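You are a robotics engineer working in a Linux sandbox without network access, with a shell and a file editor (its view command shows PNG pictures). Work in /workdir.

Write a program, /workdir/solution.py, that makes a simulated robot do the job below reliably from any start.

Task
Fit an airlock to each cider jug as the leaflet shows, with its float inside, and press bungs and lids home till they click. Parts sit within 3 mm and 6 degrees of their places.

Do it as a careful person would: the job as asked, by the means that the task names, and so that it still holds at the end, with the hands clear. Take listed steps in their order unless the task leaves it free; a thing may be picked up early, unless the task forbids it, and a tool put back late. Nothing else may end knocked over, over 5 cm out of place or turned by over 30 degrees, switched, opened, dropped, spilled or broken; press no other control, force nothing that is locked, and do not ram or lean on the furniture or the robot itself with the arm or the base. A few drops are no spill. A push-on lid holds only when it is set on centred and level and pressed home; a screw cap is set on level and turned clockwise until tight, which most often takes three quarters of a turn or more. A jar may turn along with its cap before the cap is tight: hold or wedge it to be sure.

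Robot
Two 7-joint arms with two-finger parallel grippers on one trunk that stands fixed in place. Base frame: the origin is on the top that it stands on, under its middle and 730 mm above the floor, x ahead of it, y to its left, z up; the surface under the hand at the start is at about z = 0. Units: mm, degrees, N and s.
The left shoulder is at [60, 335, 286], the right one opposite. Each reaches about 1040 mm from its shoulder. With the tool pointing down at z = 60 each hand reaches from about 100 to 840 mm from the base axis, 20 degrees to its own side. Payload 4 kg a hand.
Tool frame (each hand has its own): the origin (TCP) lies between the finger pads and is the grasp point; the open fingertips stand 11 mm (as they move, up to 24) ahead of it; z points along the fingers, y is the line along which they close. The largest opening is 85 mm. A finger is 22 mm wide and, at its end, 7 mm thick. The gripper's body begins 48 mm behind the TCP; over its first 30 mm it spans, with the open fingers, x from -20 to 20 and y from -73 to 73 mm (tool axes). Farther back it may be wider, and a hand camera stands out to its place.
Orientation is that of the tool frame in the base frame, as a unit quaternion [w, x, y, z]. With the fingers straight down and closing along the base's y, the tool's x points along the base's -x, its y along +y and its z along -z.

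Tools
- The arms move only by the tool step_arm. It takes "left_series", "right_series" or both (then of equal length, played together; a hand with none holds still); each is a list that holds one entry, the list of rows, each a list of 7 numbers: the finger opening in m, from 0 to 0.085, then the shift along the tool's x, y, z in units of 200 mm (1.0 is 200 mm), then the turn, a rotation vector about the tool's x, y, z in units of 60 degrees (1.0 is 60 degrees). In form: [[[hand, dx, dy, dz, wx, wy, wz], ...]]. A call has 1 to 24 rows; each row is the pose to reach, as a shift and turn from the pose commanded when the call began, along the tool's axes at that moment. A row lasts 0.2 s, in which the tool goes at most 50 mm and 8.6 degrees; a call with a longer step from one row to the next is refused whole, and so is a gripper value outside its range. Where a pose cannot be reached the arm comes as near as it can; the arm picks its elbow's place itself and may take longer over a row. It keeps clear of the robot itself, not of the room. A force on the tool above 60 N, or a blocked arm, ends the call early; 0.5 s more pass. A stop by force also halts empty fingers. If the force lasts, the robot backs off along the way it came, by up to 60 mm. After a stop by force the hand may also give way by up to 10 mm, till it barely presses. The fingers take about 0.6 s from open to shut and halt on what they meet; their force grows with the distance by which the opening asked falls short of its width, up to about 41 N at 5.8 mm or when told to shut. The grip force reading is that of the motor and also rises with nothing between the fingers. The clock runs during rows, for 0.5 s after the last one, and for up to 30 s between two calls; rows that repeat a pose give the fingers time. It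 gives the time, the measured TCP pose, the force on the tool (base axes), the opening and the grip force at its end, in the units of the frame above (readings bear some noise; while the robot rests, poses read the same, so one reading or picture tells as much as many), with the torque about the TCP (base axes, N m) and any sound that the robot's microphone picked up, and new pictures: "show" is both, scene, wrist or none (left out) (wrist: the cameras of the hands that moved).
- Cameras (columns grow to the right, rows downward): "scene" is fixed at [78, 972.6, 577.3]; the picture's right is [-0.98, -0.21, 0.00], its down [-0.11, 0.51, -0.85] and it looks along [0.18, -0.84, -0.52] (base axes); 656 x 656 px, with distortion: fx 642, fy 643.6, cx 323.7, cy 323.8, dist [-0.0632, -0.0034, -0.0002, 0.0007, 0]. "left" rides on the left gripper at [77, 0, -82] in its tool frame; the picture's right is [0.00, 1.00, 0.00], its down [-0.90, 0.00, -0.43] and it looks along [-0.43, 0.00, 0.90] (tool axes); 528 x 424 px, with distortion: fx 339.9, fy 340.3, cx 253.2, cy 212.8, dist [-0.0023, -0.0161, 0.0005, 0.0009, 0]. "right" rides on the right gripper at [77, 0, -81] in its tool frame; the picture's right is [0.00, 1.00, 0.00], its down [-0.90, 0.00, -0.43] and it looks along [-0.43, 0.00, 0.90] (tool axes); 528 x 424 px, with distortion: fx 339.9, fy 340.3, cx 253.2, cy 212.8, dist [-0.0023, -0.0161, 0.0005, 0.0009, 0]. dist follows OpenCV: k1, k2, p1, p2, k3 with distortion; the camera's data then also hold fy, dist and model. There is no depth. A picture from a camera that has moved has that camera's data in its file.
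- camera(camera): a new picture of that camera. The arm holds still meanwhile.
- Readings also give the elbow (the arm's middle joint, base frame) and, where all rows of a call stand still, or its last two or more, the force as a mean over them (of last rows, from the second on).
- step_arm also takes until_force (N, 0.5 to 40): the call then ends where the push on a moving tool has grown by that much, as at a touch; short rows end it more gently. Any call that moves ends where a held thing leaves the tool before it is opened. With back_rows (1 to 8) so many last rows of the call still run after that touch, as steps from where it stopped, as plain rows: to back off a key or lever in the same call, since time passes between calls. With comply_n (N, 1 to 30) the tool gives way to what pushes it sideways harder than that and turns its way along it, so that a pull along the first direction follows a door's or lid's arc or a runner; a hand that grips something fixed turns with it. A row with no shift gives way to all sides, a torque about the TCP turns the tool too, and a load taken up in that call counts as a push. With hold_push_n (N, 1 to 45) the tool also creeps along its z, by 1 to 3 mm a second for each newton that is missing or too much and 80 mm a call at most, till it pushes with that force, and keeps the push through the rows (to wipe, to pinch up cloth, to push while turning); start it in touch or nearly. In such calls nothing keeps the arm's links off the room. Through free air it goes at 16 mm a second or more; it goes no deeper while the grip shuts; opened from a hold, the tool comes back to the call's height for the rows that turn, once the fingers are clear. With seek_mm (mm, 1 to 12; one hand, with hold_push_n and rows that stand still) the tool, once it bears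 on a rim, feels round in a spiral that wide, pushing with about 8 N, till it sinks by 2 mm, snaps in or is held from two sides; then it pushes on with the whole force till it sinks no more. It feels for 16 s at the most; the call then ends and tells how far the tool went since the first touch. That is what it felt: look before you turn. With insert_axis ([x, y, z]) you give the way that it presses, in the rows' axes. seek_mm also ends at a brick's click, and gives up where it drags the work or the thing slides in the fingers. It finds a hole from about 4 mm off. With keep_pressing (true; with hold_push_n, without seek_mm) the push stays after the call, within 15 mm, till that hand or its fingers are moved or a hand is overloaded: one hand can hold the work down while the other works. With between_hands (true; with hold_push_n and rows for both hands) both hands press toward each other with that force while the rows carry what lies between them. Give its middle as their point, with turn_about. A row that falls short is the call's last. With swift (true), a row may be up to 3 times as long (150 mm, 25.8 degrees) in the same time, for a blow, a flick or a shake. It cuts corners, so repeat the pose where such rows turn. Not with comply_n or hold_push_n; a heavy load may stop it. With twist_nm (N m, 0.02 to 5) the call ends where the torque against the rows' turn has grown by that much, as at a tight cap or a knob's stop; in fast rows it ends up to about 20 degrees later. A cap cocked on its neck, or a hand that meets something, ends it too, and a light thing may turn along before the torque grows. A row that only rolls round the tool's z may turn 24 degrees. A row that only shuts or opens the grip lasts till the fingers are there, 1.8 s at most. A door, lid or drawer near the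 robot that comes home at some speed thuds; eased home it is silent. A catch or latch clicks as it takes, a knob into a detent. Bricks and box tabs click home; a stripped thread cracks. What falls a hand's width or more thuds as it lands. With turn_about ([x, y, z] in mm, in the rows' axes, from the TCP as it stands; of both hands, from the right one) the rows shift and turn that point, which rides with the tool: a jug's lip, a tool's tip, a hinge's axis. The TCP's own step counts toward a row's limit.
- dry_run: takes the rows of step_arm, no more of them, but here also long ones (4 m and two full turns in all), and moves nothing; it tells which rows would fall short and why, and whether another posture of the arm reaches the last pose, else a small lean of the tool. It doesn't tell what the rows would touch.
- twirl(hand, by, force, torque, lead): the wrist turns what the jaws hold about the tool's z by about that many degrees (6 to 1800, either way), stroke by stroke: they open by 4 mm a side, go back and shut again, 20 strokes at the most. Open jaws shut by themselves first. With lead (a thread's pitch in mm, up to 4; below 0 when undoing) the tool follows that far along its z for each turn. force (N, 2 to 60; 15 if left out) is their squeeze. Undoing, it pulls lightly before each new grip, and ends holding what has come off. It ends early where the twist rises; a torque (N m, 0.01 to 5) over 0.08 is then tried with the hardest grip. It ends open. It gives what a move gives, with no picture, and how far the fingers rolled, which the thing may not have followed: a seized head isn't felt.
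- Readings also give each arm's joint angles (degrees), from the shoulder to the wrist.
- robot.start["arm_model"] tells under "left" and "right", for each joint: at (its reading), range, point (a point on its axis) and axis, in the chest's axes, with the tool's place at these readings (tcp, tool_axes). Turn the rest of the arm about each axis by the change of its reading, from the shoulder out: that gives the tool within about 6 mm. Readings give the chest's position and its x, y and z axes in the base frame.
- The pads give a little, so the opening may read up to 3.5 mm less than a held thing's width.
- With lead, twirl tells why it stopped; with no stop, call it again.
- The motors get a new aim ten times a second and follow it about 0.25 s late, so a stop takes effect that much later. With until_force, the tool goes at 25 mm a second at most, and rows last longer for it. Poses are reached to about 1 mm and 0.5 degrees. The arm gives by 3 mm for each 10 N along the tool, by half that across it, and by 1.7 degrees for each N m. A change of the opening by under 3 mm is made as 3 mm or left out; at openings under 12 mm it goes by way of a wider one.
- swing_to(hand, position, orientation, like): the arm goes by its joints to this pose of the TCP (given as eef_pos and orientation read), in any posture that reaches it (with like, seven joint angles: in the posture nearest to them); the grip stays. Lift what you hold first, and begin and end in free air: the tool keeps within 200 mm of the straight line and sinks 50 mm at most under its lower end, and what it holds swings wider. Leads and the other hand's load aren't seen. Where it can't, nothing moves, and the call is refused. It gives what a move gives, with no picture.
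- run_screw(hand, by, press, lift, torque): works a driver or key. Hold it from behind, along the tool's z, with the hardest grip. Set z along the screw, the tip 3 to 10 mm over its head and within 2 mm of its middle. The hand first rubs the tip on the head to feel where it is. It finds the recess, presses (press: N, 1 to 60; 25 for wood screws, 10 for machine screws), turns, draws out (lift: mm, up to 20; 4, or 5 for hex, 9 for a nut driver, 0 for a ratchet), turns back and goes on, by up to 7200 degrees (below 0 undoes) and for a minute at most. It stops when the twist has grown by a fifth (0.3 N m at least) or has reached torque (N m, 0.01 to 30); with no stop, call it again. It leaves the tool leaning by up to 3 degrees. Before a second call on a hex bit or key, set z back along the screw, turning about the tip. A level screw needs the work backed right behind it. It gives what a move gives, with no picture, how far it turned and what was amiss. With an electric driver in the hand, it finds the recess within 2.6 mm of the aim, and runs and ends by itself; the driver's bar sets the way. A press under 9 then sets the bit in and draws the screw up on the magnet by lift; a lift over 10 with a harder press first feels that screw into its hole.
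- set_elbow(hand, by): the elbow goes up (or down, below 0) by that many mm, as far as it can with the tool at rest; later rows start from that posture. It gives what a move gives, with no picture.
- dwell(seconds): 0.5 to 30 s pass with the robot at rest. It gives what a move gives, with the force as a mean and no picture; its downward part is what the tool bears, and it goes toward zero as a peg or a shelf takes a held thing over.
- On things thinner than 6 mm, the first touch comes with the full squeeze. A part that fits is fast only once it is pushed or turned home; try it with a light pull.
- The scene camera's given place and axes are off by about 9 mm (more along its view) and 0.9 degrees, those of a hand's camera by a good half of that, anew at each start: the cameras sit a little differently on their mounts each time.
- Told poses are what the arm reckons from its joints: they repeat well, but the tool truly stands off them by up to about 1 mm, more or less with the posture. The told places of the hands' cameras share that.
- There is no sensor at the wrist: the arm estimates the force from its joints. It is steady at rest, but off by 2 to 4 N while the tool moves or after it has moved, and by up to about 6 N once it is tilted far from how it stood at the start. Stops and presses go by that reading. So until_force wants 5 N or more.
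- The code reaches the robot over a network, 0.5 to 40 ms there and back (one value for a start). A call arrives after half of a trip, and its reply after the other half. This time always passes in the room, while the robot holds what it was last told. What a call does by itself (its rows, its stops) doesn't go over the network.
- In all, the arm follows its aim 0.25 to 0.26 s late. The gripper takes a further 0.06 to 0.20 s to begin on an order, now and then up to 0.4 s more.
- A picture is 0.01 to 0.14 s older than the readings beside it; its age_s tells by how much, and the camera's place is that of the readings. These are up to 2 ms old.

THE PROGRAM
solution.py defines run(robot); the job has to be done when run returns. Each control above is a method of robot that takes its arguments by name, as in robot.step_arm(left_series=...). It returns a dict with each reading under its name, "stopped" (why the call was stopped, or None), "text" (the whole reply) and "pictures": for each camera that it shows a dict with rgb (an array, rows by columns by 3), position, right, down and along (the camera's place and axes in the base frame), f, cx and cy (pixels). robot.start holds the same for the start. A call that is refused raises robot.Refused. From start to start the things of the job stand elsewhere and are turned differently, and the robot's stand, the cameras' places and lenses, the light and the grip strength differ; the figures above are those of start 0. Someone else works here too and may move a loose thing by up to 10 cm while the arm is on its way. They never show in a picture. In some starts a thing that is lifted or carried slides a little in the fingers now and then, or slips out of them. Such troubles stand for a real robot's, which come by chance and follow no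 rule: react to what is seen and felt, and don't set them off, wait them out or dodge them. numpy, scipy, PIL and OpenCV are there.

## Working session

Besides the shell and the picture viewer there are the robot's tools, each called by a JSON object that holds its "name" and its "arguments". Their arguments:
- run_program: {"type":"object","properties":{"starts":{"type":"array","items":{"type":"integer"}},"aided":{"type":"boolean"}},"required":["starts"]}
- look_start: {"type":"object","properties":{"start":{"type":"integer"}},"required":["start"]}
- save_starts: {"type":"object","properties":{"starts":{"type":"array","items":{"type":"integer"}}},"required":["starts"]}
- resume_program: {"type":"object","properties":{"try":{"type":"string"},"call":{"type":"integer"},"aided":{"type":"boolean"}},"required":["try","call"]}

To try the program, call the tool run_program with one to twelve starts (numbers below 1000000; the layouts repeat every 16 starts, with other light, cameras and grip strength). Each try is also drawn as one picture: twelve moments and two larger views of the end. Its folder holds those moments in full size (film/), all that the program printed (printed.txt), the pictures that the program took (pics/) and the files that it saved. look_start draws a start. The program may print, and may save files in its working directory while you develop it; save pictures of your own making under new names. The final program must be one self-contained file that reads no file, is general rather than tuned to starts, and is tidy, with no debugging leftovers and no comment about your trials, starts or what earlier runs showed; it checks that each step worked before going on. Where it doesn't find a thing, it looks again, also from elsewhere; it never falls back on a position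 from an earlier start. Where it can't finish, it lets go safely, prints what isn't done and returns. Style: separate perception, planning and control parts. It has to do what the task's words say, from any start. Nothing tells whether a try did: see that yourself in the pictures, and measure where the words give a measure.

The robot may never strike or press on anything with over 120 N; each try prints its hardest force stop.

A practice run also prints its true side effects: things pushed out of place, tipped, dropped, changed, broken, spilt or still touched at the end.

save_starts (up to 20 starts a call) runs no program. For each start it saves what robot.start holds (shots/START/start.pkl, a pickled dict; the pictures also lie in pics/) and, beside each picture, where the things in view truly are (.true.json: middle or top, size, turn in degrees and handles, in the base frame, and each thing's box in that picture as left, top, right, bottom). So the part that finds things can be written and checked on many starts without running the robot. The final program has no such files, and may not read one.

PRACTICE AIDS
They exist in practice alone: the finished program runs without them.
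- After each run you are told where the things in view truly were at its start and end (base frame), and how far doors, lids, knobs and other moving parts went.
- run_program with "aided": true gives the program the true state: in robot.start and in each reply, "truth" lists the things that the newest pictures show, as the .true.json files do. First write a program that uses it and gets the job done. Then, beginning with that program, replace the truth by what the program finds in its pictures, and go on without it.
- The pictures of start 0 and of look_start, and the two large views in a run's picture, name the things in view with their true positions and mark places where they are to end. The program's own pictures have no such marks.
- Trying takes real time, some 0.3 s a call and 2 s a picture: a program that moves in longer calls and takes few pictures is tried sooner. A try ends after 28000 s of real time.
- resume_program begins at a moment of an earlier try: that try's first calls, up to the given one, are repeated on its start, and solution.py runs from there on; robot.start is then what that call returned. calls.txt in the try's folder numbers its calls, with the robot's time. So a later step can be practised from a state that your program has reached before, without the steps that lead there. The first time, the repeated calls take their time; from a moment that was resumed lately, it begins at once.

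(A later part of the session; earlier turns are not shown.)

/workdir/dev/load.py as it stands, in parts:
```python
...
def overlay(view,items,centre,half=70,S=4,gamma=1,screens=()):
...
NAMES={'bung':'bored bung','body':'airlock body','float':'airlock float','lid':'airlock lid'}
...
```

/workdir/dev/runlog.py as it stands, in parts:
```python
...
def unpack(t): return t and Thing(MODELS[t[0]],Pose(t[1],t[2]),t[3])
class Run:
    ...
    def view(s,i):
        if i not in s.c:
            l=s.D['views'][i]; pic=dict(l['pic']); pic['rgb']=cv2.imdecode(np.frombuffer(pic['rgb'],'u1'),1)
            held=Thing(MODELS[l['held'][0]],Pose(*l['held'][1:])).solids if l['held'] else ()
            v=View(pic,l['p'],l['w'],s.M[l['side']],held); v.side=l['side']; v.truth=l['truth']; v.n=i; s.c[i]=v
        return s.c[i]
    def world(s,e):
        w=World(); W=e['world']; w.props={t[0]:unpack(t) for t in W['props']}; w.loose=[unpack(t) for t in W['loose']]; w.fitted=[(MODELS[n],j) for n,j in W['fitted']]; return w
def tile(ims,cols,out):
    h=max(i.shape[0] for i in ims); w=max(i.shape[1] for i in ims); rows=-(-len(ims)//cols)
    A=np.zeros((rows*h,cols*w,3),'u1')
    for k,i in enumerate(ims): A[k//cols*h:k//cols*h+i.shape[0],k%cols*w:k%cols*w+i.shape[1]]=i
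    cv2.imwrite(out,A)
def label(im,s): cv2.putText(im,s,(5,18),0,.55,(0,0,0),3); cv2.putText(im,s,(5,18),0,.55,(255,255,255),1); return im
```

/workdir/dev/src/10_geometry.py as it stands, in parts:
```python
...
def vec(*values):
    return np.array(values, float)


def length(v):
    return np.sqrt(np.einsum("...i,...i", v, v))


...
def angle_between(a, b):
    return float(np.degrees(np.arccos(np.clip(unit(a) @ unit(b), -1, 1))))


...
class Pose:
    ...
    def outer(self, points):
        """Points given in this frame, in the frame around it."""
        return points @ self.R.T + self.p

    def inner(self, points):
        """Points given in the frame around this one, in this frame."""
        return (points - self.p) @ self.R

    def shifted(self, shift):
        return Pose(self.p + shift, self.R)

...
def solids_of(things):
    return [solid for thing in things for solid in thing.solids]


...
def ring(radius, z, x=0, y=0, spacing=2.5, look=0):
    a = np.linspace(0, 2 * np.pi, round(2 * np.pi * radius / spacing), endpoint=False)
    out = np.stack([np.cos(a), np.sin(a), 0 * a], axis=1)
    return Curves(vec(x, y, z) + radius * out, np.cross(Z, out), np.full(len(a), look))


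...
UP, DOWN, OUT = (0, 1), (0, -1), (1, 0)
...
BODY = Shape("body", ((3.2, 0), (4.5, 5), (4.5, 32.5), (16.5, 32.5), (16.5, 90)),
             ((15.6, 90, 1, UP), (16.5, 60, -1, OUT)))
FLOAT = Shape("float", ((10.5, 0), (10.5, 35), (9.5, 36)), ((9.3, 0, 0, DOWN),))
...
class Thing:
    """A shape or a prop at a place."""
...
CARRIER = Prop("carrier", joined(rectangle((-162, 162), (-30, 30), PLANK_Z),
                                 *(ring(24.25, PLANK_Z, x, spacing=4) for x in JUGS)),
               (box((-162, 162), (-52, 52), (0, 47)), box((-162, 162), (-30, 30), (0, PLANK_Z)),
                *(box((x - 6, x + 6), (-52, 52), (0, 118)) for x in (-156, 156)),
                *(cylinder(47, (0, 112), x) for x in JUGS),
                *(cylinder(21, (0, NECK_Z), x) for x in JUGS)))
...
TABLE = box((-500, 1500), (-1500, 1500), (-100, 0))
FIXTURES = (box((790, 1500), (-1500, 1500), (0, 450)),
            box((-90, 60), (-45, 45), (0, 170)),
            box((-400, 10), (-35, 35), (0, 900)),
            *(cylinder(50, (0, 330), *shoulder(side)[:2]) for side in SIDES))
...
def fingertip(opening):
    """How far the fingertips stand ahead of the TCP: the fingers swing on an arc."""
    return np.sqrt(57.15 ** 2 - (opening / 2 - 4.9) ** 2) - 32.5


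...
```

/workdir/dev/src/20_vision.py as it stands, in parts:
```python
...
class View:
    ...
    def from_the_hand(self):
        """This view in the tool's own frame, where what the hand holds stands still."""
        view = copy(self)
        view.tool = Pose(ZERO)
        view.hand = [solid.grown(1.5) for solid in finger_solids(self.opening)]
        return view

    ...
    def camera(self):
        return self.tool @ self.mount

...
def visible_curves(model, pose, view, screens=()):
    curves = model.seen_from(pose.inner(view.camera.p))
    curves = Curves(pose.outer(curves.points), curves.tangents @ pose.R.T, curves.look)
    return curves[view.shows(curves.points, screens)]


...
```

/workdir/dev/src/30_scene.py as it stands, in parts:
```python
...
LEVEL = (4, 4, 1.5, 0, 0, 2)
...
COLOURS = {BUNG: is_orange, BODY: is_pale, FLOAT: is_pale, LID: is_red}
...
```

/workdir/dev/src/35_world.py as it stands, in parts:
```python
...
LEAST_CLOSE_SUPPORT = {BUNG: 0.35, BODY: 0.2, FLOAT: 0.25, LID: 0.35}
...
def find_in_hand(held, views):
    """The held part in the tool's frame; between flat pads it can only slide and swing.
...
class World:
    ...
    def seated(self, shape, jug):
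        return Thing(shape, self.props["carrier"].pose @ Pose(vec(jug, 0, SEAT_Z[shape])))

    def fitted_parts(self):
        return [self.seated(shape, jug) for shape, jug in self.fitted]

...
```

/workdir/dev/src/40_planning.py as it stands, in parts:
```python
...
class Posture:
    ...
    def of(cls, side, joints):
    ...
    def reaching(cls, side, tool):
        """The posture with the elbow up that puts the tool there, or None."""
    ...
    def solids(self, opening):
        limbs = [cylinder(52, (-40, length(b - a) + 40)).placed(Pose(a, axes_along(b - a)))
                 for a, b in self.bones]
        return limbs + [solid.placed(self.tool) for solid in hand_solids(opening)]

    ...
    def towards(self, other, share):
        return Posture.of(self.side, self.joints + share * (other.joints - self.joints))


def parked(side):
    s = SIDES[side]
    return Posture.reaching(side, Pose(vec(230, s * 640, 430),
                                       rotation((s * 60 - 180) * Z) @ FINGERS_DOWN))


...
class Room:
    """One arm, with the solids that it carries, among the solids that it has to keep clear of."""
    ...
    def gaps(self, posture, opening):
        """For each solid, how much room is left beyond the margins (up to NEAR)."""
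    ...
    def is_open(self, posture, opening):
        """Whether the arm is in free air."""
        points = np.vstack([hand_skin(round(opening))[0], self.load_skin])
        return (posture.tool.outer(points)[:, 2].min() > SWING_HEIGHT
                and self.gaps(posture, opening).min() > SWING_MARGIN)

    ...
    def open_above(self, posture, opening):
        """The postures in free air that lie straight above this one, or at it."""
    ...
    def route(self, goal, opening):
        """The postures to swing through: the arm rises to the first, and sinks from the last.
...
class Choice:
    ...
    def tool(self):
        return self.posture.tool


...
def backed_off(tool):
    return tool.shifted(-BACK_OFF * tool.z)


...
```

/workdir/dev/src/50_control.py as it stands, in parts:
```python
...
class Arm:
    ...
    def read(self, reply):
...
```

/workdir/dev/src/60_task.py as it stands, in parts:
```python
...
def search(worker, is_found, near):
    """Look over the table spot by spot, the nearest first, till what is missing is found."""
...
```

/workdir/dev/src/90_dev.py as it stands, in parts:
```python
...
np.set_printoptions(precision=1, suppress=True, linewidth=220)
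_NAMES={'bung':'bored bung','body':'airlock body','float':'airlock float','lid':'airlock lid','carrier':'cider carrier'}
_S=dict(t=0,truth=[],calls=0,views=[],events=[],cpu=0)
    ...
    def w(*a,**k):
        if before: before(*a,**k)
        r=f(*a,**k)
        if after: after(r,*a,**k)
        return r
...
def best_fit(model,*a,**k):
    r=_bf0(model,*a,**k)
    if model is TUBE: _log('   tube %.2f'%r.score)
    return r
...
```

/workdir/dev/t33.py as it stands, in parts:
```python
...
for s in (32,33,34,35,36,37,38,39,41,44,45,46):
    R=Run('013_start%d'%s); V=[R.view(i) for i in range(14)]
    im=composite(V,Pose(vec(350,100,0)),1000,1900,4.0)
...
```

View /tmp/a.png

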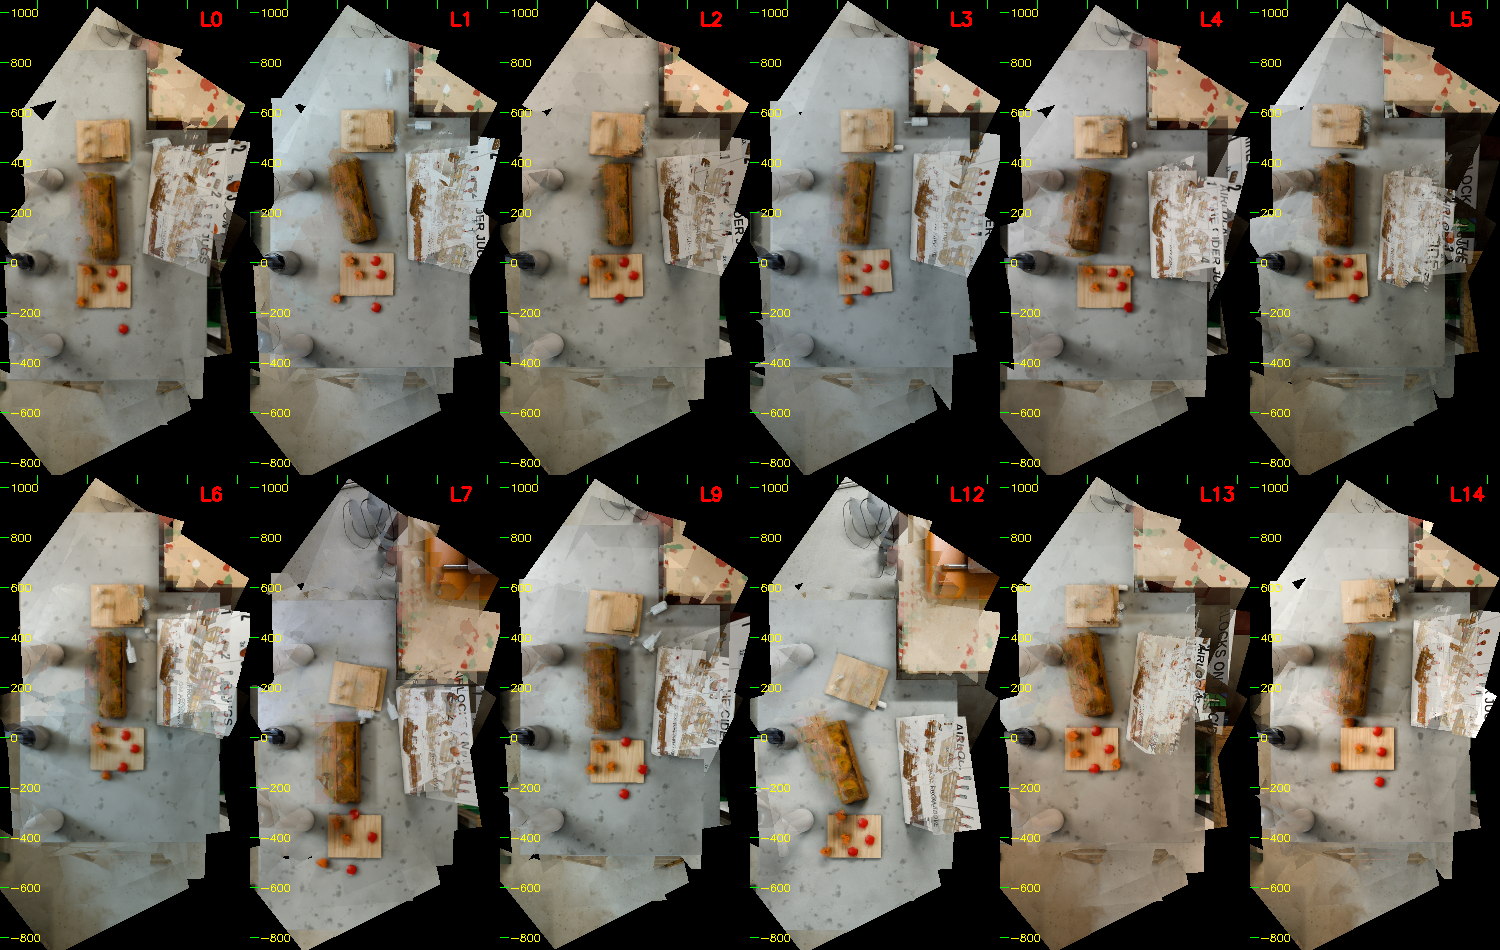

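```bash
cd /workdir
sed -n '/#182 v35/,$p' runs/013_start36/printed.txt | head -12 | cut -c1-200; sed -n 183,206p runs/013_start36/calls.txt | tr '\n' ';'; echo; grep -n -m8 -A3 "ERRAND float" runs/013_start44/printed.txt | tail -8 | cut -c1-220; grep -h "Setback\|POSTURE\|FAIL" runs/013_start{34,37,38,45,46}/printed.txt | cut -c1-200 | head -30
```

```text
[379.7 #182 v35]    lowered: foot [-0.  -0.8 -0.7] f [-1.   0.1  3.1] [ 44.  -8.   6. 132.   1.  56. -74.]
[389.6 #189 v37]    refit  body [220.9 203.9 178.6] t0.7 s0.65 err [-0.1 -0.1  0.6] tilt 0 moved [-0.1 -0.   0.6] col 0.83
[389.6 #189 v37] ERRAND body [275.2 500.4  58. ] t0 left jug -100 cost 0.36 lean 0 tilt 0 open+18 [ -38.   18.    0.  135.   -0.   28. -142.]
Setback: the left arm has no way to [275. 500. 163.].
[402.6 #195 v37] ERRAND body [275.2 500.4  58. ] t0 left jug -100 cost 0.37 lean 0 tilt 0 open+18 [ -38.   18.    0.  135.   -0.   28. -142.]
Setback: the left arm has no way to [275. 500. 163.].
[410.6 #200 v37] ERRAND body [371.1 573.9  45. ] t0 left jug 100 cost 0.29 lean 0 tilt 0 open+18 [-38.  30.   0. 114.  -0.  36.  23.]
Setback: the left arm didn't get there: None.
[415.3 #204 v37] LOOK AROUND [ 83.2 159.4 555.4] False
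Setback: the left arm didn't get there: None.
[417.7 #207 v37] LOOK AROUND [ 83.2 159.4 555.3] False
Setback: the left arm didn't get there: None.
183 380.8 s step_arm;184 383.1 s step_arm;185 384.2 s step_arm;186 384.9 s step_arm;187 386.8 s swing_to;188 388.9 s swing_to;189 389.6 s step_arm;190 391.2 s step_arm;191 394.9 s step_arm;192 398.3 s step_arm;193 401.2 s step_arm;194 401.9 s step_arm;195 402.6 s step_arm;196 405.1 s step_arm;197 407.1 s step_arm;198 409.1 s step_arm;199 409.9 s step_arm;200 410.6 s step_arm;201 412.9 s step_arm;202 413.9 s step_arm;203 414.6 s step_arm;204 415.3 s step_arm;205 416.3 s step_arm;206 417.0 s step_arm;
86-[655.0 #334 v70]    refit  float [222.9 242.9  27. ] t0.0 s0.58 err [ 0.9 -0.1  0. ] tilt 0 moved [0.3 0.3 0. ] col 0.87
87-[663.6 #339 v71]    inhand s0.42 d [-0.2  0.   0. ] turn 0.1 tilt 0.2 err [1.1 0.5 0.6] tilt 0 w 20.4 18.2
88-[670.0 #344 v73]    inhand s0.38 d [-0.  0.  0.] turn 0.0 tilt 0.2 err [ 0.3 -0.1  0.2] tilt 0 w 20.4 18.1
--
94:[686.0 #354 v75] ERRAND float [378.2 132.6  10.5] t90 left jug -100 cost 1.88 lean 90 tilt 14 open+18 [ 19.  38.   0. 119. -33.  28.  33.]
95-[705.9 #363 v76]    refit  float [378.1 132.8  10.5] t89.9 s0.66 err [ 0.1 -0.2  0.5] tilt 90 moved [-0.1  0.1  0. ] col 0.87
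96-[714.5 #368 v77]    inhand s0.46 d [-0.5  0.1 -0.1] turn 0.2 tilt 90.0 err [-0.4 -0.1 -0.2] tilt 90 w 20.9 18.3
97-[727.2 #374 v79]    inhand s0.57 d [ 0.2  0.  -0.1] turn 0.2 tilt 0.3 err [ 0.4 -0.5 -1.1] tilt 1 w 20.9 18.3
Setback: the left arm didn't get there: stopped in row 6 (left hand): the held thing left the tool; the commanded pose is now the measured one.
[656.6 #296 v70]    refit FAIL bung [303.7 142.5 151.5] t0.0 s0.20 err [-0.3 -0.5 -0.5] tilt 0 moved [ 0.5 -0.  -0.1] col 0.00
Setback: the jug isn't where it was.
Setback: the float isn't where it was.
Setback: the float isn't where it was.
Setback: the float isn't where it was.
Setback: the float isn't where it was.
Setback: the float isn't where it was.
Setback: the float isn't where it was.
Setback: the float isn't where it was.
Setback: the float isn't where it was.
Setback: the float isn't where it was.
Setback: the float isn't where it was.
Setback: the float isn't where it was.
```

```bash
cd /workdir && export OMP_NUM_THREADS=1 OPENBLAS_NUM_THREADS=1 && cat > dev/t34.py <<'EOF'
exec(open('/workdir/dev/runlog.py').read())
R=Run('013_start44'); e=[e for e in R.events if e['kind']=='inhand'][-1]; w=R.world(e); V=[R.view(i) for i in e['views']]
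c=best_fit(CARRIER,[w.props['carrier'].pose],V,LEVEL,6,screens=solids_of(w.fitted_parts())); print(c.score,c.pose.p-w.props['carrier'].pose.p)
b=w.seated(BODY,100); print(b.middle)
ims=[]
for v in V:
    ims.append(overlay(v,[(CARRIER,c.pose),(BODY,b.pose)],v.camera.outer(vec(0,0,100)),half=250,S=1,screens=solids_of(w.fitted_parts()[:3])))
    print(v.tool.p,v.tool.z,v.camera.p,len(visible_curves(CARRIER,c.pose,v,solids_of(w.fitted_parts())).look))
tile(ims,2,'/tmp/a.png')
EOF
python dev/t34.py
```

```text
0.2713746754613265 [ 0.31  0.34 -0.05]
[200.72  -3.61 178.  ]
[301.2 -54.3 278.4] [-0.68 -0.73  0.02] [359.08  10.14 354.31] 7
[ 304.3 -146.4  313.8] [-0.68 -0.73  0.01] [361.99 -82.62 390.41] 1
```

View /tmp/a.png

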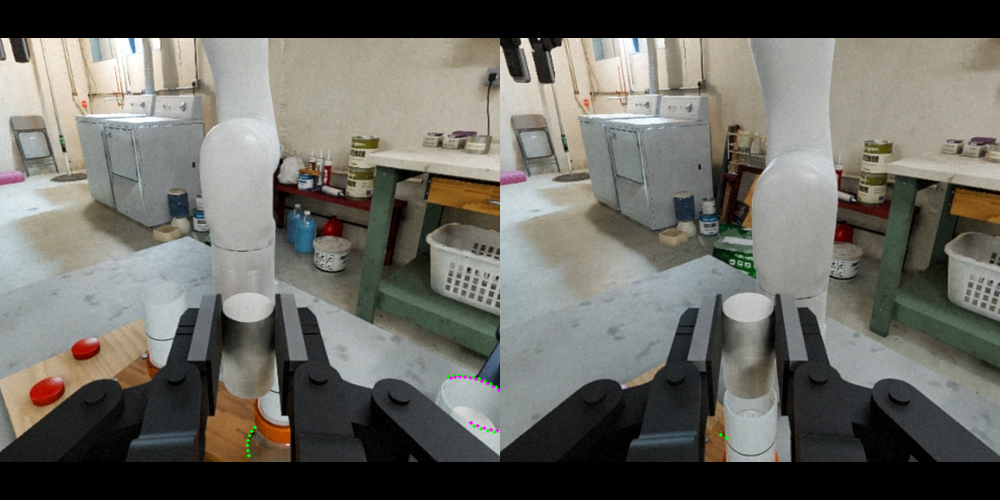

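```bash
cd /workdir && export OMP_NUM_THREADS=1 OPENBLAS_NUM_THREADS=1 && cat > dev/t35.py <<'EOF'
exec(open('/workdir/dev/runlog.py').read())
R=Run('013_start36'); e=R.events[-1]; w=R.world(e); v=R.view(37); w.fitted.append((BODY,0))
now=Posture.reaching('left',v.tool); print(now.joints,now.tool.p,now.tool.z, v.opening)
rm=Room(now,w.solids()+parked('right').solids(85)); S=[TABLE,*FIXTURES,*rm.things]
for op in (43,51):
    g=rm.gaps(now,op); print(op,g.min(),S[g.argmin()].pose.p,S[g.argmin()].half,rm.is_open(now,op),[p.tool.p[2] for p in rm.open_above(now,op)])
for rise in (20,40,65,90):
    p=Posture.reaching('left',now.tool.shifted(rise*Z)); print(rise,p and (p.joints,rm.gaps(p,51).min()))
print([ (t.model.name,t.middle) for t in w.loose])
goal=Posture.of('left',vec(-38,18,0,135,0,28,-142)); goal=Posture.reaching('left',backed_off(goal.tool)); print(goal.joints,[p.tool.p[2] for p in rm.open_above(goal,51)])
print(rm.route(goal,51))
EOF
python dev/t35.py; sed -n '/held thing left/,+14p' runs/013_start38/printed.txt | cut -c1-210; grep -B6 -m1 "held thing left" runs/013_start38/printed.txt | cut -c1-210; grep -l "held thing left" runs/013*/printed.txt
```

```text
[110.5   -7.28   0.   129.14  29.96  84.71 -83.82] [170.2 185.3 295.4] [ 0.6   0.18 -0.78] 42.9
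43 30.0 [500.   0. -50.] [1000. 1500.   50.] True [np.float64(295.4), np.float64(315.4), np.float64(335.4), np.float64(360.4), np.float64(385.4), np.float64(410.4), np.float64(440.4)]
51 30.0 [500.   0. -50.] [1000. 1500.   50.] True [np.float64(295.4), np.float64(315.4), np.float64(335.4), np.float64(360.4), np.float64(385.4), np.float64(410.4), np.float64(440.4)]
20 (array([110.5 ,  -8.98,   0.  , 126.28,  29.82,  88.67, -81.54]), np.float64(30.0))
40 (array([110.5 , -10.39,   0.  , 123.31,  29.85,  92.47, -79.37]), np.float64(30.0))
65 (array([110.5 , -11.77,   0.  , 119.46,  30.06,  97.01, -76.74]), np.float64(30.0))
90 (array([110.5 , -12.77,   0.  , 115.44,  30.47, 101.34, -74.18]), np.float64(30.0))
[('body', array([275.24, 500.42,  58.  ])), ('body', array([371.11, 573.91,  45.  ])), ('float', array([388.61, 466.88,  18.  ])), ('float', array([195.38, 444.46,  27.  ])), ('float', array([194.  , 554.78,  27.  ])), ('lid', array([304.34, -40.52,  15.  ])), ('lid', array([339.42, -95.61,  15.  ])), ('lid', array([ 365.95, -179.69,   13.37]))]
[ -38.      8.33    0.    129.04   -0.     43.63 -142.  ] [np.float64(161.40936938644012), np.float64(181.40936938644012), np.float64(201.40936938644012), np.float64(226.40936938644012), np.float64(251.40936938644012), np.float64(276.4093693864401), np.float64(306.4093693864401), np.float64(336.4093693864401), np.float64(371.4093693864401), np.float64(411.4093693864401), np.float64(471.4093693864401)]
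None
[187.1 #53 v18]    stopped stopped in row 6 (left hand): the held thing left the tool; the commanded pose is now the measured one [269.6 -33.7  83.1] f [2.2 0.1 1.4] w 32.5 0.0
Setback: the left arm didn't get there: stopped in row 6 (left hand): the held thing left the tool; the commanded pose is now the measured one.
[189.8 #56 v18] LOOK AROUND [269.6 -33.7  83.1] False
[207.6 #66 v22] update props {'carrier': ([304.0, 243.0], 0.63), 'rack': ([321.0, 526.0], 0.55), 'board': ([320.0, -45.0], 0.66), 'bench': ([499.0, 601.0], 0.66), 'leaflet': ([476.0, 262.0], 0.72)}
      bung [ 279 -151   17] t64 0.64 | bung [269 -34  22] t0 0.64 | bung [247  31  22] t0 0.63 | body [434 521  45] t0 0.69 | body [374 345  17] t89 0.69 | body [386 576  58] t0 0.52 | float [440 427  18] t0 0.
[207.6 #66 v22] LOOK AROUND [ 278.6 -150.7   17.2] True
[237.9 #74 v26] update props {'carrier': ([304.0, 243.0], 0.63), 'rack': ([321.0, 526.0], 0.55), 'board': ([320.0, -45.0], 0.66), 'bench': ([499.0, 601.0], 0.66), 'leaflet': ([476.0, 262.0], 0.72)}
      bung [247  32  22] t0 0.63 | bung [ 279 -150   17] t64 0.61 | bung [270 -34  22] t0 0.60 | body [434 521  45] t0 0.69 | body [374 345  17] t89 0.69 | body [386 576  58] t0 0.52 | float [440 427  18] t0 0.
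[237.9 #74 v26] ERRAND bung [269.6 -34.   22.5] t0 left jug 0 cost 0.16 lean 0 tilt 0 open+18 [ 60.  37.   0. 111.   0.  32.  60.]
[255.3 #78 v27]    refit  bung [269.8 -34.1  22.5] t0.0 s0.57 err [ 0.8 -0.1 -0.5] tilt 0 moved [ 0.2 -0.1 -0. ] col 0.82
[264.6 #83 v28]    inhand s0.52 d [ 0.8 -0.   0.1] turn 0.3 tilt 0.1 err [-0.1 -1.3  1. ] tilt 0 w 36.4 13.6
[273.1 #89 v30]    inhand s0.50 d [0.1 0.  0.2] turn 0.6 tilt 0.5 err [ 1.2 -0.2  0.9] tilt 0 w 36.4 13.5
[273.1 #89 v30]    seat [304.4 243.  138. ] vs nominal [ 0.7 -0.2  0. ]
[281.8 #93 v30]    stopped stopped in row 12 (left hand): the force on the tool [304.4 242.9 179.2] f [ 0.6 -1.4  1.1] w 38.7 22.5
[281.8 #93 v30]    lowered: foot [ 0.2 -0.6  2.5] f [ 0.6 -1.4  1.1] [ 16.   5.  -5. 129.   2.  47.  53.]
      bung [ 279 -149   17] t65 0.65 | bung [246  32  22] t0 0.61 | bung [269 -33  22] t0 0.61 | body [434 521  45] t0 0.69 | body [374 345  17] t89 0.69 | body [386 576  58] t0 0.52 | float [440 427  18] t0 0.
[115.0 #37 v13] LOOK AROUND [ 278.7 -149.3   17.4] True
[163.9 #46 v17] update props {'carrier': ([304.0, 243.0], 0.63), 'rack': ([321.0, 526.0], 0.55), 'board': ([320.0, -45.0], 0.66), 'bench': ([499.0, 601.0], 0.66), 'leaflet': ([476.0, 262.0], 0.72)}
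      bung [ 279 -151   17] t64 0.62 | bung [269 -34  22] t0 0.62 | bung [247  32  22] t0 0.58 | body [434 521  45] t0 0.69 | body [374 345  17] t89 0.69 | body [386 576  58] t0 0.52 | float [440 427  18] t0 0.
[163.9 #46 v17] ERRAND bung [269.4 -33.9  22.5] t0 left jug -100 cost 0.10 lean 0 tilt 0 open+18 [  60.   37.    0.  111.    0.   32. -105.]
[179.5 #49 v18]    refit  bung [269.6 -34.3  22.5] t0.0 s0.55 err [ 0.6 -1.3 -0.5] tilt 0 moved [ 0.2 -0.4  0. ] col 0.80
[187.1 #53 v18]    stopped stopped in row 6 (left hand): the held thing left the tool; the commanded pose is now the measured one [269.6 -33.7  83.1] f [2.2 0.1 1.4] w 32.5 0.0
runs/013_start38/printed.txt
```

```bash
cd /workdir && export OMP_NUM_THREADS=1 OPENBLAS_NUM_THREADS=1 && cat >> dev/t35.py <<'EOF'
for b in (list(rm.open_above(goal,51))[5],Posture.of('left',vec(0,5,0,85,0,80,-110)),Posture.of('left',vec(70,5,0,85,0,80,-110))):
  for a in (now,list(rm.open_above(now,51))[-1]):
    out=[]
    for s in np.linspace(0,1,11):
        p=a.towards(b,s); g=rm.gaps(p,51); out.append((int(g.min()),int(g.argmin())))
    print(out)
for i in range(7): print(i,S[i].pose.p,S[i].half)
EOF
python dev/t35.py | tail -13
```

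```text
[(30, 0), (19, 3), (24, 28), (21, 28), (30, 0), (30, 0), (30, 0), (30, 0), (30, 0), (30, 0), (30, 0)]
[(30, 0), (17, 3), (30, 0), (30, 0), (30, 0), (30, 0), (30, 0), (30, 0), (30, 0), (30, 0), (30, 0)]
[(30, 0), (5, 3), (11, 3), (30, 0), (30, 0), (30, 0), (30, 0), (30, 0), (30, 0), (30, 0), (30, 0)]
[(30, 0), (9, 3), (16, 3), (30, 0), (30, 0), (30, 0), (30, 0), (30, 0), (30, 0), (30, 0), (30, 0)]
[(30, 0), (10, 3), (-9, 3), (-26, 3), (-28, 3), (-13, 3), (8, 3), (29, 3), (30, 0), (30, 0), (30, 0)]
[(30, 0), (15, 3), (-2, 3), (-16, 3), (-21, 3), (-11, 3), (7, 3), (30, 0), (30, 0), (30, 0), (30, 0)]
0 [500.   0. -50.] [1000. 1500.   50.]
1 [1145.    0.  225.] [ 355. 1500.  225.]
2 [-15.   0.  85.] [75. 45. 85.]
3 [-195.    0.  450.] [205.  35. 450.]
4 [ 60. 330. 165.] [ 50.  50. 165.]
5 [  60. -330.  165.] [ 50.  50. 165.]
6 [220.95 203.95  23.5 ] [162.   52.   23.5]
```

```bash
cd /workdir && export OMP_NUM_THREADS=1 OPENBLAS_NUM_THREADS=1 && cat > dev/t36.py <<'EOF'
# score statistics of updates / refits / in-hand fits against truth
exec(open('/workdir/dev/runlog.py').read())
import collections
S=collections.defaultdict(list)
for d in sorted(glob.glob('/workdir/runs/%s_*'%sys.argv[1])):
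    R=Run(d.split('/')[-1]); E=R.events
    for k,e in enumerate(E[:-1]):
        T=[t for i in e['views'] for t in R.D['views'][i]['truth']]
        def err(t,p): return min([length(p-vec(*x['centre'])) for x in T if x['name']==NAMES[t.model.name]],default=99)
        if e['kind']=='update':
            old={tuple(t[1]) for t in e['world']['loose']}
            for t in R.world(E[k+1]).loose:
                if tuple(t.pose.p) in old: continue
                x=err(t,t.middle); S['survey' if k==0 else 'update',t.model.name,'true' if x<4 else 'FALSE'].append(t.score)
                if x>=4 and k==0: print(d[-2:],'survey false',t.model.name,t.middle,round(t.score,2),round(x))
        elif e['kind']=='refit' and e['ok']: S['refit%d'%len(e['views']),e['seen'][0],''].append(e['seen'][3])
        elif e['kind']=='inhand' and e['seen']:
            S['inhand',e['seen'][0],''].append(e['seen'][3]); a,b=unpack(e['part']),unpack(e['seen'])
            if length(a.middle-b.middle)>1.8 or angle_between(a.pose.z,b.pose.z)>2: print(d[-2:],'slid',e['views'],b.model.name,b.middle-a.middle,round(angle_between(a.pose.z,b.pose.z),1))
for k in sorted(S): v=np.sort(S[k]); print(k,len(v),v[:5],'med %.2f max %.2f'%(np.median(v),v[-1]))
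EOF
python dev/t36.py 013; grep -h "inhand s" runs/013*/printed.txt | python -c "
import sys,re,numpy as np
E=[]
for l in sys.stdin:
    m=re.search(r'tilt (\S+) err \[(.*?)\] tilt (\S+)',l)
    if m:
        e=np.array(m[2].split(),float); dt=float(m[1])-float(m[3])
        if np.abs(e).max()>1.8 or abs(dt)>2.5: print(l[:150].rstrip())
" | head -30
```

```text
33 slid [47] body [-1.82 -0.11 -0.29] 0.5
34 slid [43] body [-1.04 -0.    2.76] 1.3
37 slid [51] float [-0.57 -0.19  4.47] 9.3
37 slid [63] float [ 1.28  0.01 -1.6 ] 0.4
38 slid [40] bung [-0.61 -0.04  1.84] 1.9
38 slid [62] body [-10.4    0.05  -0.3 ] 0.3
38 slid [92] float [-2.3   0.03  4.33] 1.0
38 slid [93, 94] float [ 1.87 -0.17 -1.5 ] 3.3
39 slid [25] bung [-1.23 -0.04  1.75] 1.4
39 slid [32, 33] bung [ 2.02  0.04 -1.51] 3.9
44 slid [32, 33] bung [-0.11 -0.1   2.76] 5.6
46 slid [82] float [-1.63  0.23  2.29] 0.5
('inhand', 'body', '') 88 [0.31 0.31 0.34 0.37 0.37] med 0.46 max 0.66
('inhand', 'bung', '') 73 [0.45 0.48 0.48 0.49 0.5 ] med 0.57 max 0.69
('inhand', 'float', '') 56 [0.3  0.3  0.31 0.34 0.35] med 0.53 max 0.68
('inhand', 'lid', '') 24 [0.54 0.54 0.55 0.56 0.58] med 0.61 max 0.75
('refit1', 'body', '') 29 [0.42 0.46 0.48 0.5  0.51] med 0.66 max 0.79
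('refit1', 'bung', '') 37 [0.45 0.47 0.47 0.5  0.5 ] med 0.55 max 0.65
('refit1', 'float', '') 19 [0.38 0.44 0.5  0.55 0.55] med 0.60 max 0.74
('refit1', 'lid', '') 12 [0.57 0.6  0.62 0.63 0.65] med 0.66 max 0.74
('refit2', 'body', '') 52 [0.54 0.57 0.58 0.62 0.63] med 0.72 max 0.81
('refit2', 'bung', '') 61 [0.47 0.48 0.49 0.5  0.5 ] med 0.56 max 0.68
('refit2', 'float', '') 16 [0.42 0.42 0.43 0.45 0.45] med 0.49 max 0.63
('refit2', 'lid', '') 8 [0.59 0.63 0.67 0.71 0.72] med 0.72 max 0.75
('survey', 'body', 'true') 36 [0.32 0.45 0.45 0.46 0.49] med 0.64 max 0.78
('survey', 'bung', 'true') 35 [0.56 0.57 0.59 0.59 0.6 ] med 0.65 max 0.70
('survey', 'float', 'true') 36 [0.44 0.45 0.45 0.5  0.52] med 0.63 max 0.87
('survey', 'lid', 'true') 36 [0.63 0.67 0.68 0.69 0.71] med 0.78 max 0.84
('update', 'body', 'FALSE') 11 [0.22 0.22 0.22 0.23 0.28] med 0.29 max 0.33
('update', 'body', 'true') 170 [0.33 0.41 0.46 0.48 0.49] med 0.64 max 0.80
('update', 'bung', 'true') 26 [0.48 0.56 0.57 0.58 0.6 ] med 0.62 max 0.71
('update', 'float', 'true') 123 [0.4  0.4  0.4  0.41 0.41] med 0.62 max 0.83
('update', 'lid', 'true') 99 [0.61 0.66 0.68 0.68 0.68] med 0.77 max 0.85
[434.1 #204 v47]    inhand s0.41 d [-1.8 -0.1 -0.3] turn 0.5 tilt 89.2 err [-0.9 -2.3  0.9] tilt 90 w 32.0 18.7
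[423.3 #197 v43]    inhand s0.49 d [-1.  -0.   2.8] turn 1.3 tilt 1.3 err [-1.4  1.5 -3. ] tilt 0 w 32.8 19.6
[430.7 #202 v45]    inhand s0.50 d [ 0.1 -0.  -0. ] turn 0.2 tilt 0.2 err [ 1.3  1.6 -3.3] tilt 1 w 32.8 19.8
[553.3 #269 v51]    inhand s0.30 d [-0.6 -0.2  4.5] turn 9.3 tilt 9.2 err [-0.7 -0.8 -4. ] tilt 0 w 20.4 16.3
[562.9 #276 v53]    inhand s0.31 d [ 0.2 -0.1 -0. ] turn 0.1 tilt 0.3 err [-0.3 -0.3 -4.2] tilt 9 w 20.4 17.1
[819.7 #392 v92]    inhand s0.46 d [-2.3  0.   4.3] turn 1.0 tilt 1.2 err [-0.4  3.1 -4.7] tilt 0 w 20.0 17.6
[372.9 #154 v33]    inhand s0.53 d [ 2.   0.  -1.5] turn 3.9 tilt 4.1 err [0.4 0.9 2.5] tilt 1 w 34.7 15.7
[407.3 #192 v39]    inhand s0.56 d [ 0.1 -0.   0.1] turn 0.2 tilt 0.1 err [-0.  -0.3  2.5] tilt 0 w 34.9 15.6
[699.3 #344 v76]    inhand s0.41 d [-0.1 -0.   0. ] turn 0.0 tilt 50.0 err [-0.4  0.9  2. ] tilt 50 w 20.5 17.9
[798.3 #388 v88]    inhand s0.53 d [0.  0.1 0. ] turn 0.1 tilt 49.9 err [ 1.9 -0.7  1.5] tilt 49 w 20.5 17.2
[1007.4 #475 v112]    inhand s0.53 d [-0. -0.  0.] turn 0.0 tilt 50.1 err [ 2.1 -0.8  1.5] tilt 50 w 20.2 19.0
[1054.7 #496 v118]    inhand s0.54 d [ 0.1 -0.   0. ] turn 0.1 tilt 50.0 err [ 0.3 -0.9  1.9] tilt 50 w 20.2 19.8
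[1110.8 #519 v124]    inhand s0.53 d [-0.1 -0.   0. ] turn 0.0 tilt 50.0 err [ 1.9 -0.8  1.1] tilt 50 w 20.2 19.8
[1212.3 #563 v136]    inhand s0.56 d [-0.  0.  0.] turn 0.0 tilt 49.9 err [ 2.2 -0.7  1.8] tilt 50 w 20.2 19.1
```

```bash
cd /workdir && export OMP_NUM_THREADS=1 OPENBLAS_NUM_THREADS=1 && cat > dev/t37.py <<'EOF'
exec(open('/workdir/dev/runlog.py').read())
ims=[]
for a in sys.argv[1:]:
    r,i=a.split(':'); R=Run(r); i=int(i); e=[e for e in R.events if e['kind']=='inhand' and i in e['views']][0]
    held,seen=unpack(e['part']),unpack(e['seen']); v=R.view(i).from_the_hand(); m=held.model
    pads=(fingertip(v.opening)-8)*Z
    kept=best_fit(m,[held.pose],[v],(1.5,.2,.2,.3,.5,.3),4,pivot=held.pose.inner(pads))
    c=held.pose.outer(vec(0,0,m.height-min(m.height/2,25)))
    ims+=[label(overlay(v,[],c,half=75,S=2,gamma=.7),a),label(overlay(v,[(m,kept.pose)],c,half=75,S=2,gamma=.7),'kept %.2f'%kept.score),label(overlay(v,[(m,seen.pose)] if seen else [],c,half=75,S=2,gamma=.7),'seen %.2f'%(seen.score if seen else 0))]
tile(ims,3,'/tmp/a.png')
EOF
python dev/t37.py 013_start37:51 013_start38:92 013_start34:43 013_start39:25
```

```text
(no output)
```

View /tmp/a.png

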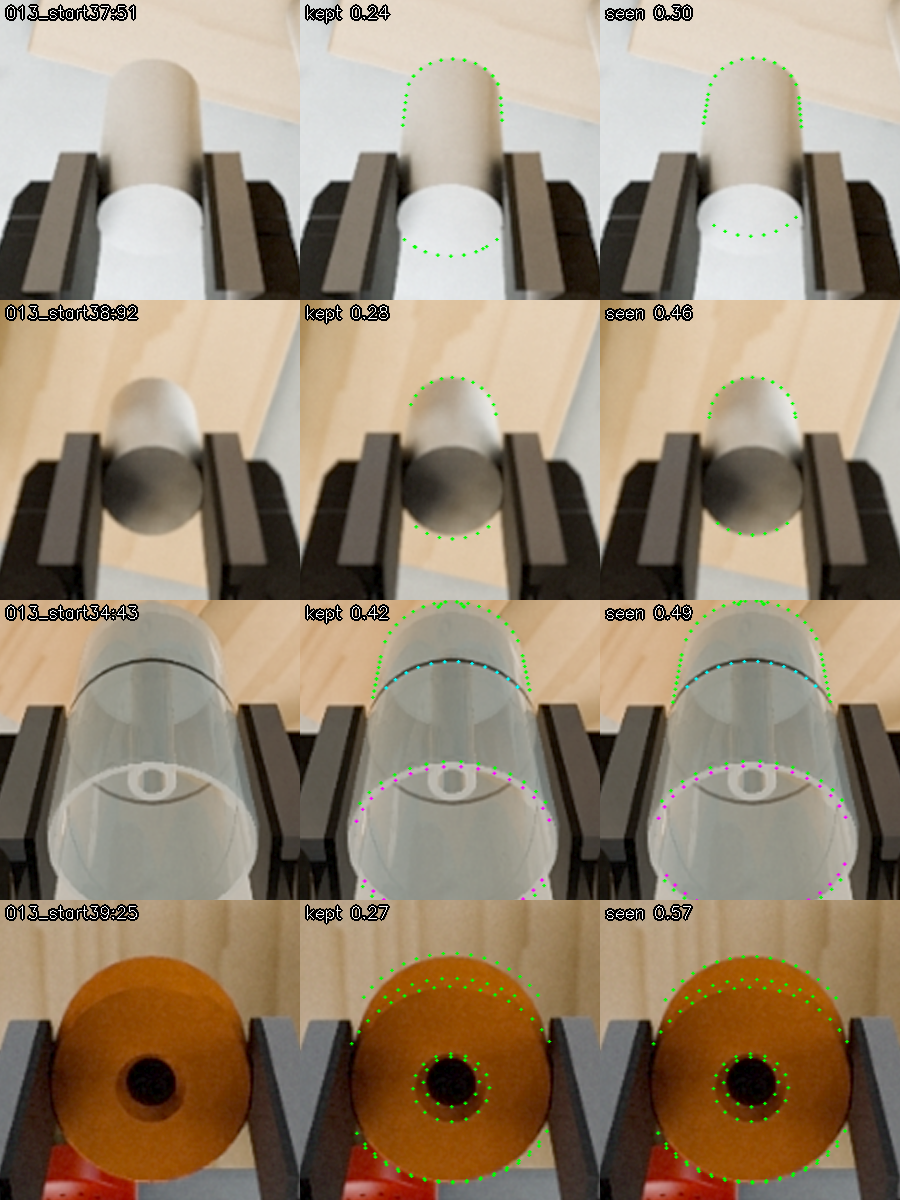

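```bash
cd /workdir && export OMP_NUM_THREADS=1 OPENBLAS_NUM_THREADS=1 && cat > dev/t38.py <<'EOF'
exec(open('/workdir/dev/runlog.py').read())
VAR={'now':FLOAT,'sharp':replace(FLOAT,profile=((10.5,0),(10.5,36))),
 'sharp355':replace(FLOAT,profile=((10.5,0),(10.5,35.6))),
 'mark':replace(FLOAT,marks=FLOAT.marks+((10.5,35,0,OUT),)),
 'mark2':replace(FLOAT,profile=((10.5,0),(10.5,35.4),(9.9,36)),marks=FLOAT.marks+((10.5,35.4,0,OUT),))}
for m in VAR.values(): LEAST_CLOSE_SUPPORT[m]=.2; COLOURS[m]=is_pale
res={k:[] for k in VAR}; ref={k:[] for k in VAR}
for s in (34,37,38,44,45,46):
    R=Run('013_start%d'%s); first=None; n=0
    for e in R.events:
        if e['kind']=='refit' and e['part'][0]=='float':
            first=None
            if e['ok']:
                V=[R.view(i) for i in e['views']]; p=unpack(e['part']); w=R.world(e)
                scr=w.props['carrier'].solids+solids_of(w.props[k] for k in ('rack',))
                for k,m in VAR.items():
                    t=best_fit(m,[p.pose],V,e['slack'],6,pivot=m.middle,screens=scr); ref[k].append((len(V),t.score))
        if e['kind']!='inhand' or e['part'][0]!='float': continue
        first=first or unpack(e['part']); n+=1
        if n>7: continue
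        V=[R.view(i) for i in e['views']]; T=[t for t in V[-1].truth if t['name']=='airlock float']
        for k,m in VAR.items():
            r=find_in_hand(Thing(m,first.pose),V)
            if r is None: res[k].append((0,9,9)); continue
            P=V[-1].tool@r.pose; c=P.outer(vec(0,0,18)); t=min(T,key=lambda t:length(c-vec(*t['centre'])))
            res[k].append((r.score,length(c-vec(*t['centre'])),abs(angle_between(P.z,Z)-t['tilt'])))
for k,v in res.items():
    v=np.array(v); r=np.array(ref[k]); print(k,len(v),'score min %.2f med %.2f'%(v[:,0].min(),np.median(v[:,0])),'err',np.sort(v[:,1])[-5:],'tilt',np.sort(v[:,2])[-3:],'| refit1 %.2f %.2f refit2 %.2f %.2f'%(r[r[:,0]==1,1].min(),r[r[:,0]==1,1].mean(),r[r[:,0]==2,1].min(),r[r[:,0]==2,1].mean()))
EOF
time python dev/t38.py
```

```text
now 39 score min 0.30 med 0.46 err [2.   2.18 2.28 4.17 5.62] tilt [0.92 1.21 9.15] | refit1 0.38 0.60 refit2 0.42 0.50
sharp 39 score min 0.33 med 0.49 err [ 7.78  8.15  8.4   8.75 11.86] tilt [4.17 4.21 4.53] | refit1 0.31 0.51 refit2 0.39 0.45
sharp355 39 score min 0.35 med 0.49 err [ 7.26  7.71  7.79  7.98 11.29] tilt [4.44 4.54 4.74] | refit1 0.30 0.52 refit2 0.39 0.45
mark 39 score min 0.36 med 0.51 err [ 6.23  6.6   6.75  7.03 10.53] tilt [4.84 5.15 5.3 ] | refit1 0.33 0.55 refit2 0.42 0.50
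mark2 39 score min 0.36 med 0.49 err [ 7.09  7.37  7.54  7.59 10.55] tilt [4.58 4.88 4.93] | refit1 0.32 0.54 refit2 0.41 0.50
real	1m32.607s
user	1m32.980s
sys	0m0.192s
```

```bash
cd /workdir && export OMP_NUM_THREADS=1 OPENBLAS_NUM_THREADS=1 && cat > dev/t39.py <<'EOF'
exec(open('/workdir/dev/runlog.py').read())
ims=[]
for s,k in ((37,0),(38,-2),(44,-1),(45,0),(34,0),(34,3)):
    R=Run('013_start%d'%s); E=[e for e in R.events if e['kind']=='inhand' and e['part'][0]=='float']; e=E[k]
    held=unpack(e['part']); v=R.view(e['views'][0]).from_the_hand(); v.hand=[]
    c=held.pose.outer(vec(0,0,28))
    ims.append(label(overlay(v,[(ring(10.5,35,spacing=3),held.pose),(ring(10.5,0,spacing=3,look=1),held.pose)],c,half=62,S=4,gamma=1),'%d:%d w%.1f'%(s,e['views'][0],v.opening)))
tile(ims,3,'/tmp/a.png')
EOF
python dev/t39.py
```

```text
(no output)
```

View /tmp/a.png

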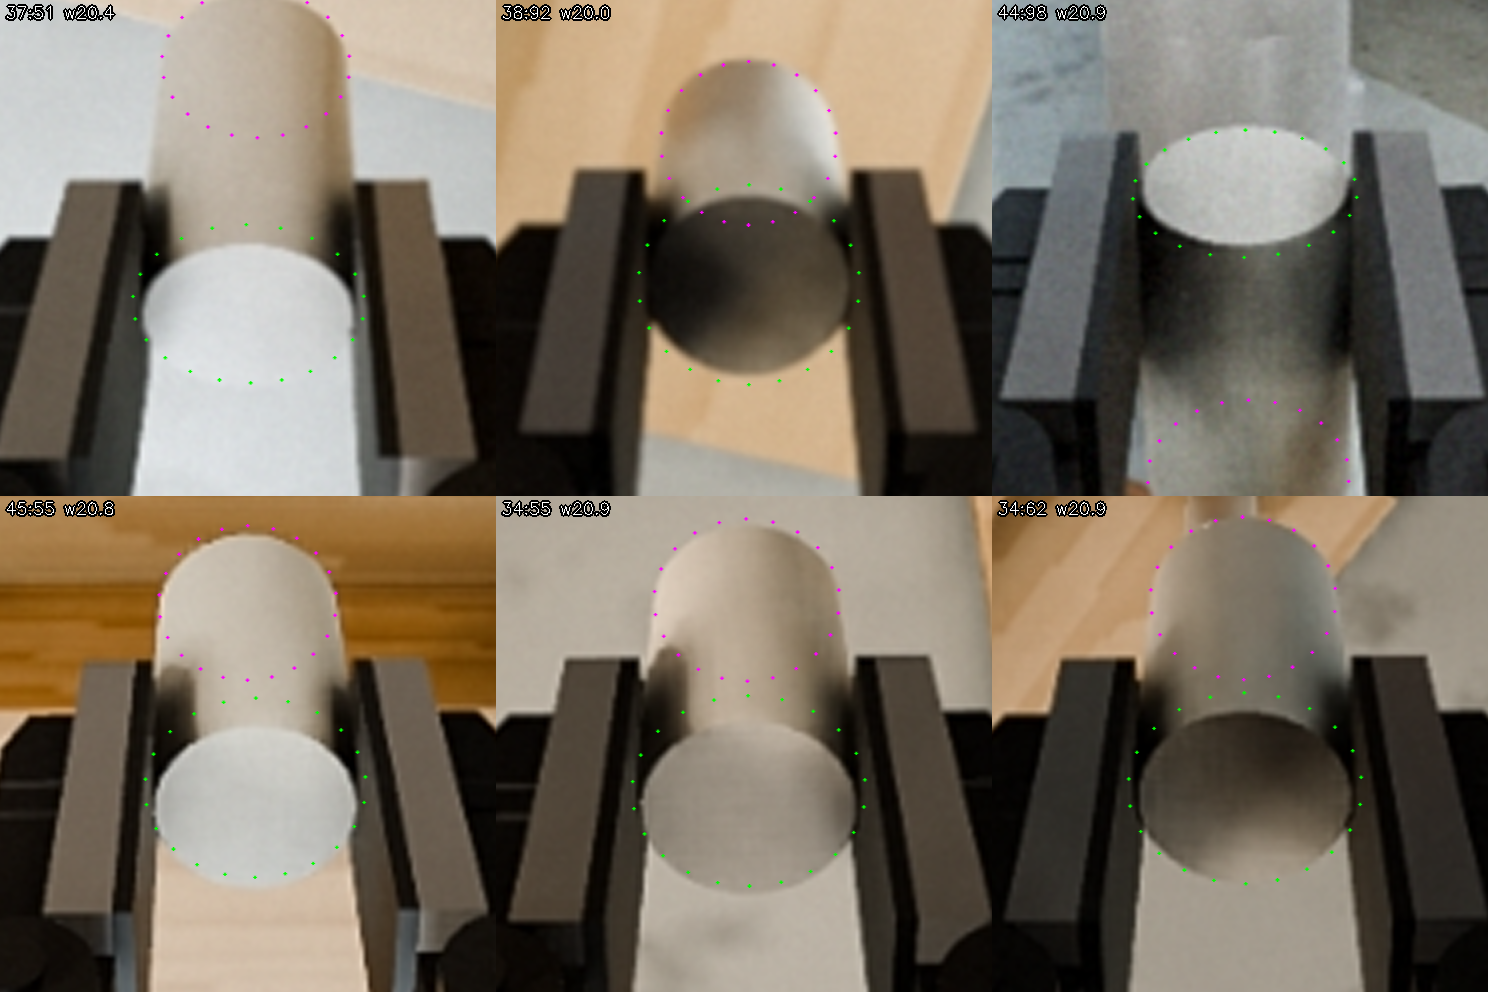

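```bash
cd /workdir && export OMP_NUM_THREADS=1 OPENBLAS_NUM_THREADS=1 && python - <<'EOF'
s=open('dev/t38.py').read()
i=s.index('VAR={'); j=s.index('for m in VAR')
s=s[:i]+'''VAR={'m95':replace(FLOAT,marks=FLOAT.marks+((9.5,36,0,UP),)),
 'm97':replace(FLOAT,profile=((10.5,0),(10.5,35.2),(9.7,36)),marks=FLOAT.marks+((9.7,36,0,UP),)),
 'm97b':replace(FLOAT,profile=((10.5,0),(10.5,34),(9.7,36)),marks=FLOAT.marks),
 'm97c':replace(FLOAT,profile=((10.5,0),(10.5,34),(9.7,36)),marks=FLOAT.marks+((9.7,36,0,UP),)),
 'taper':replace(FLOAT,profile=((10.5,0),(9.8,36)))}
'''+s[j:]
open('dev/t38.py','w').write(s)
EOF
time python dev/t38.py
```

```text
m95 39 score min 0.31 med 0.53 err [1.69 2.07 2.18 2.28 4.01] tilt [0.82 0.88 1.01] | refit1 0.46 0.59 refit2 0.41 0.49
m97 39 score min 0.31 med 0.52 err [2.7  3.29 3.33 4.   5.6 ] tilt [1.43 1.56 1.57] | refit1 0.46 0.59 refit2 0.42 0.49
m97b 39 score min 0.26 med 0.50 err [1.78 2.05 2.08 2.29 5.09] tilt [0.87 1.08 1.44] | refit1 0.40 0.61 refit2 0.41 0.50
m97c 39 score min 0.32 med 0.54 err [2.29 2.87 3.06 3.84 4.78] tilt [1.3  1.52 1.52] | refit1 0.48 0.62 refit2 0.43 0.50
taper 39 score min 0.32 med 0.49 err [2.94 3.11 3.64 4.63 5.51] tilt [1.78 1.97 2.24] | refit1 0.42 0.51 refit2 0.38 0.49
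real	1m32.638s
user	1m33.044s
sys	0m0.144s
```

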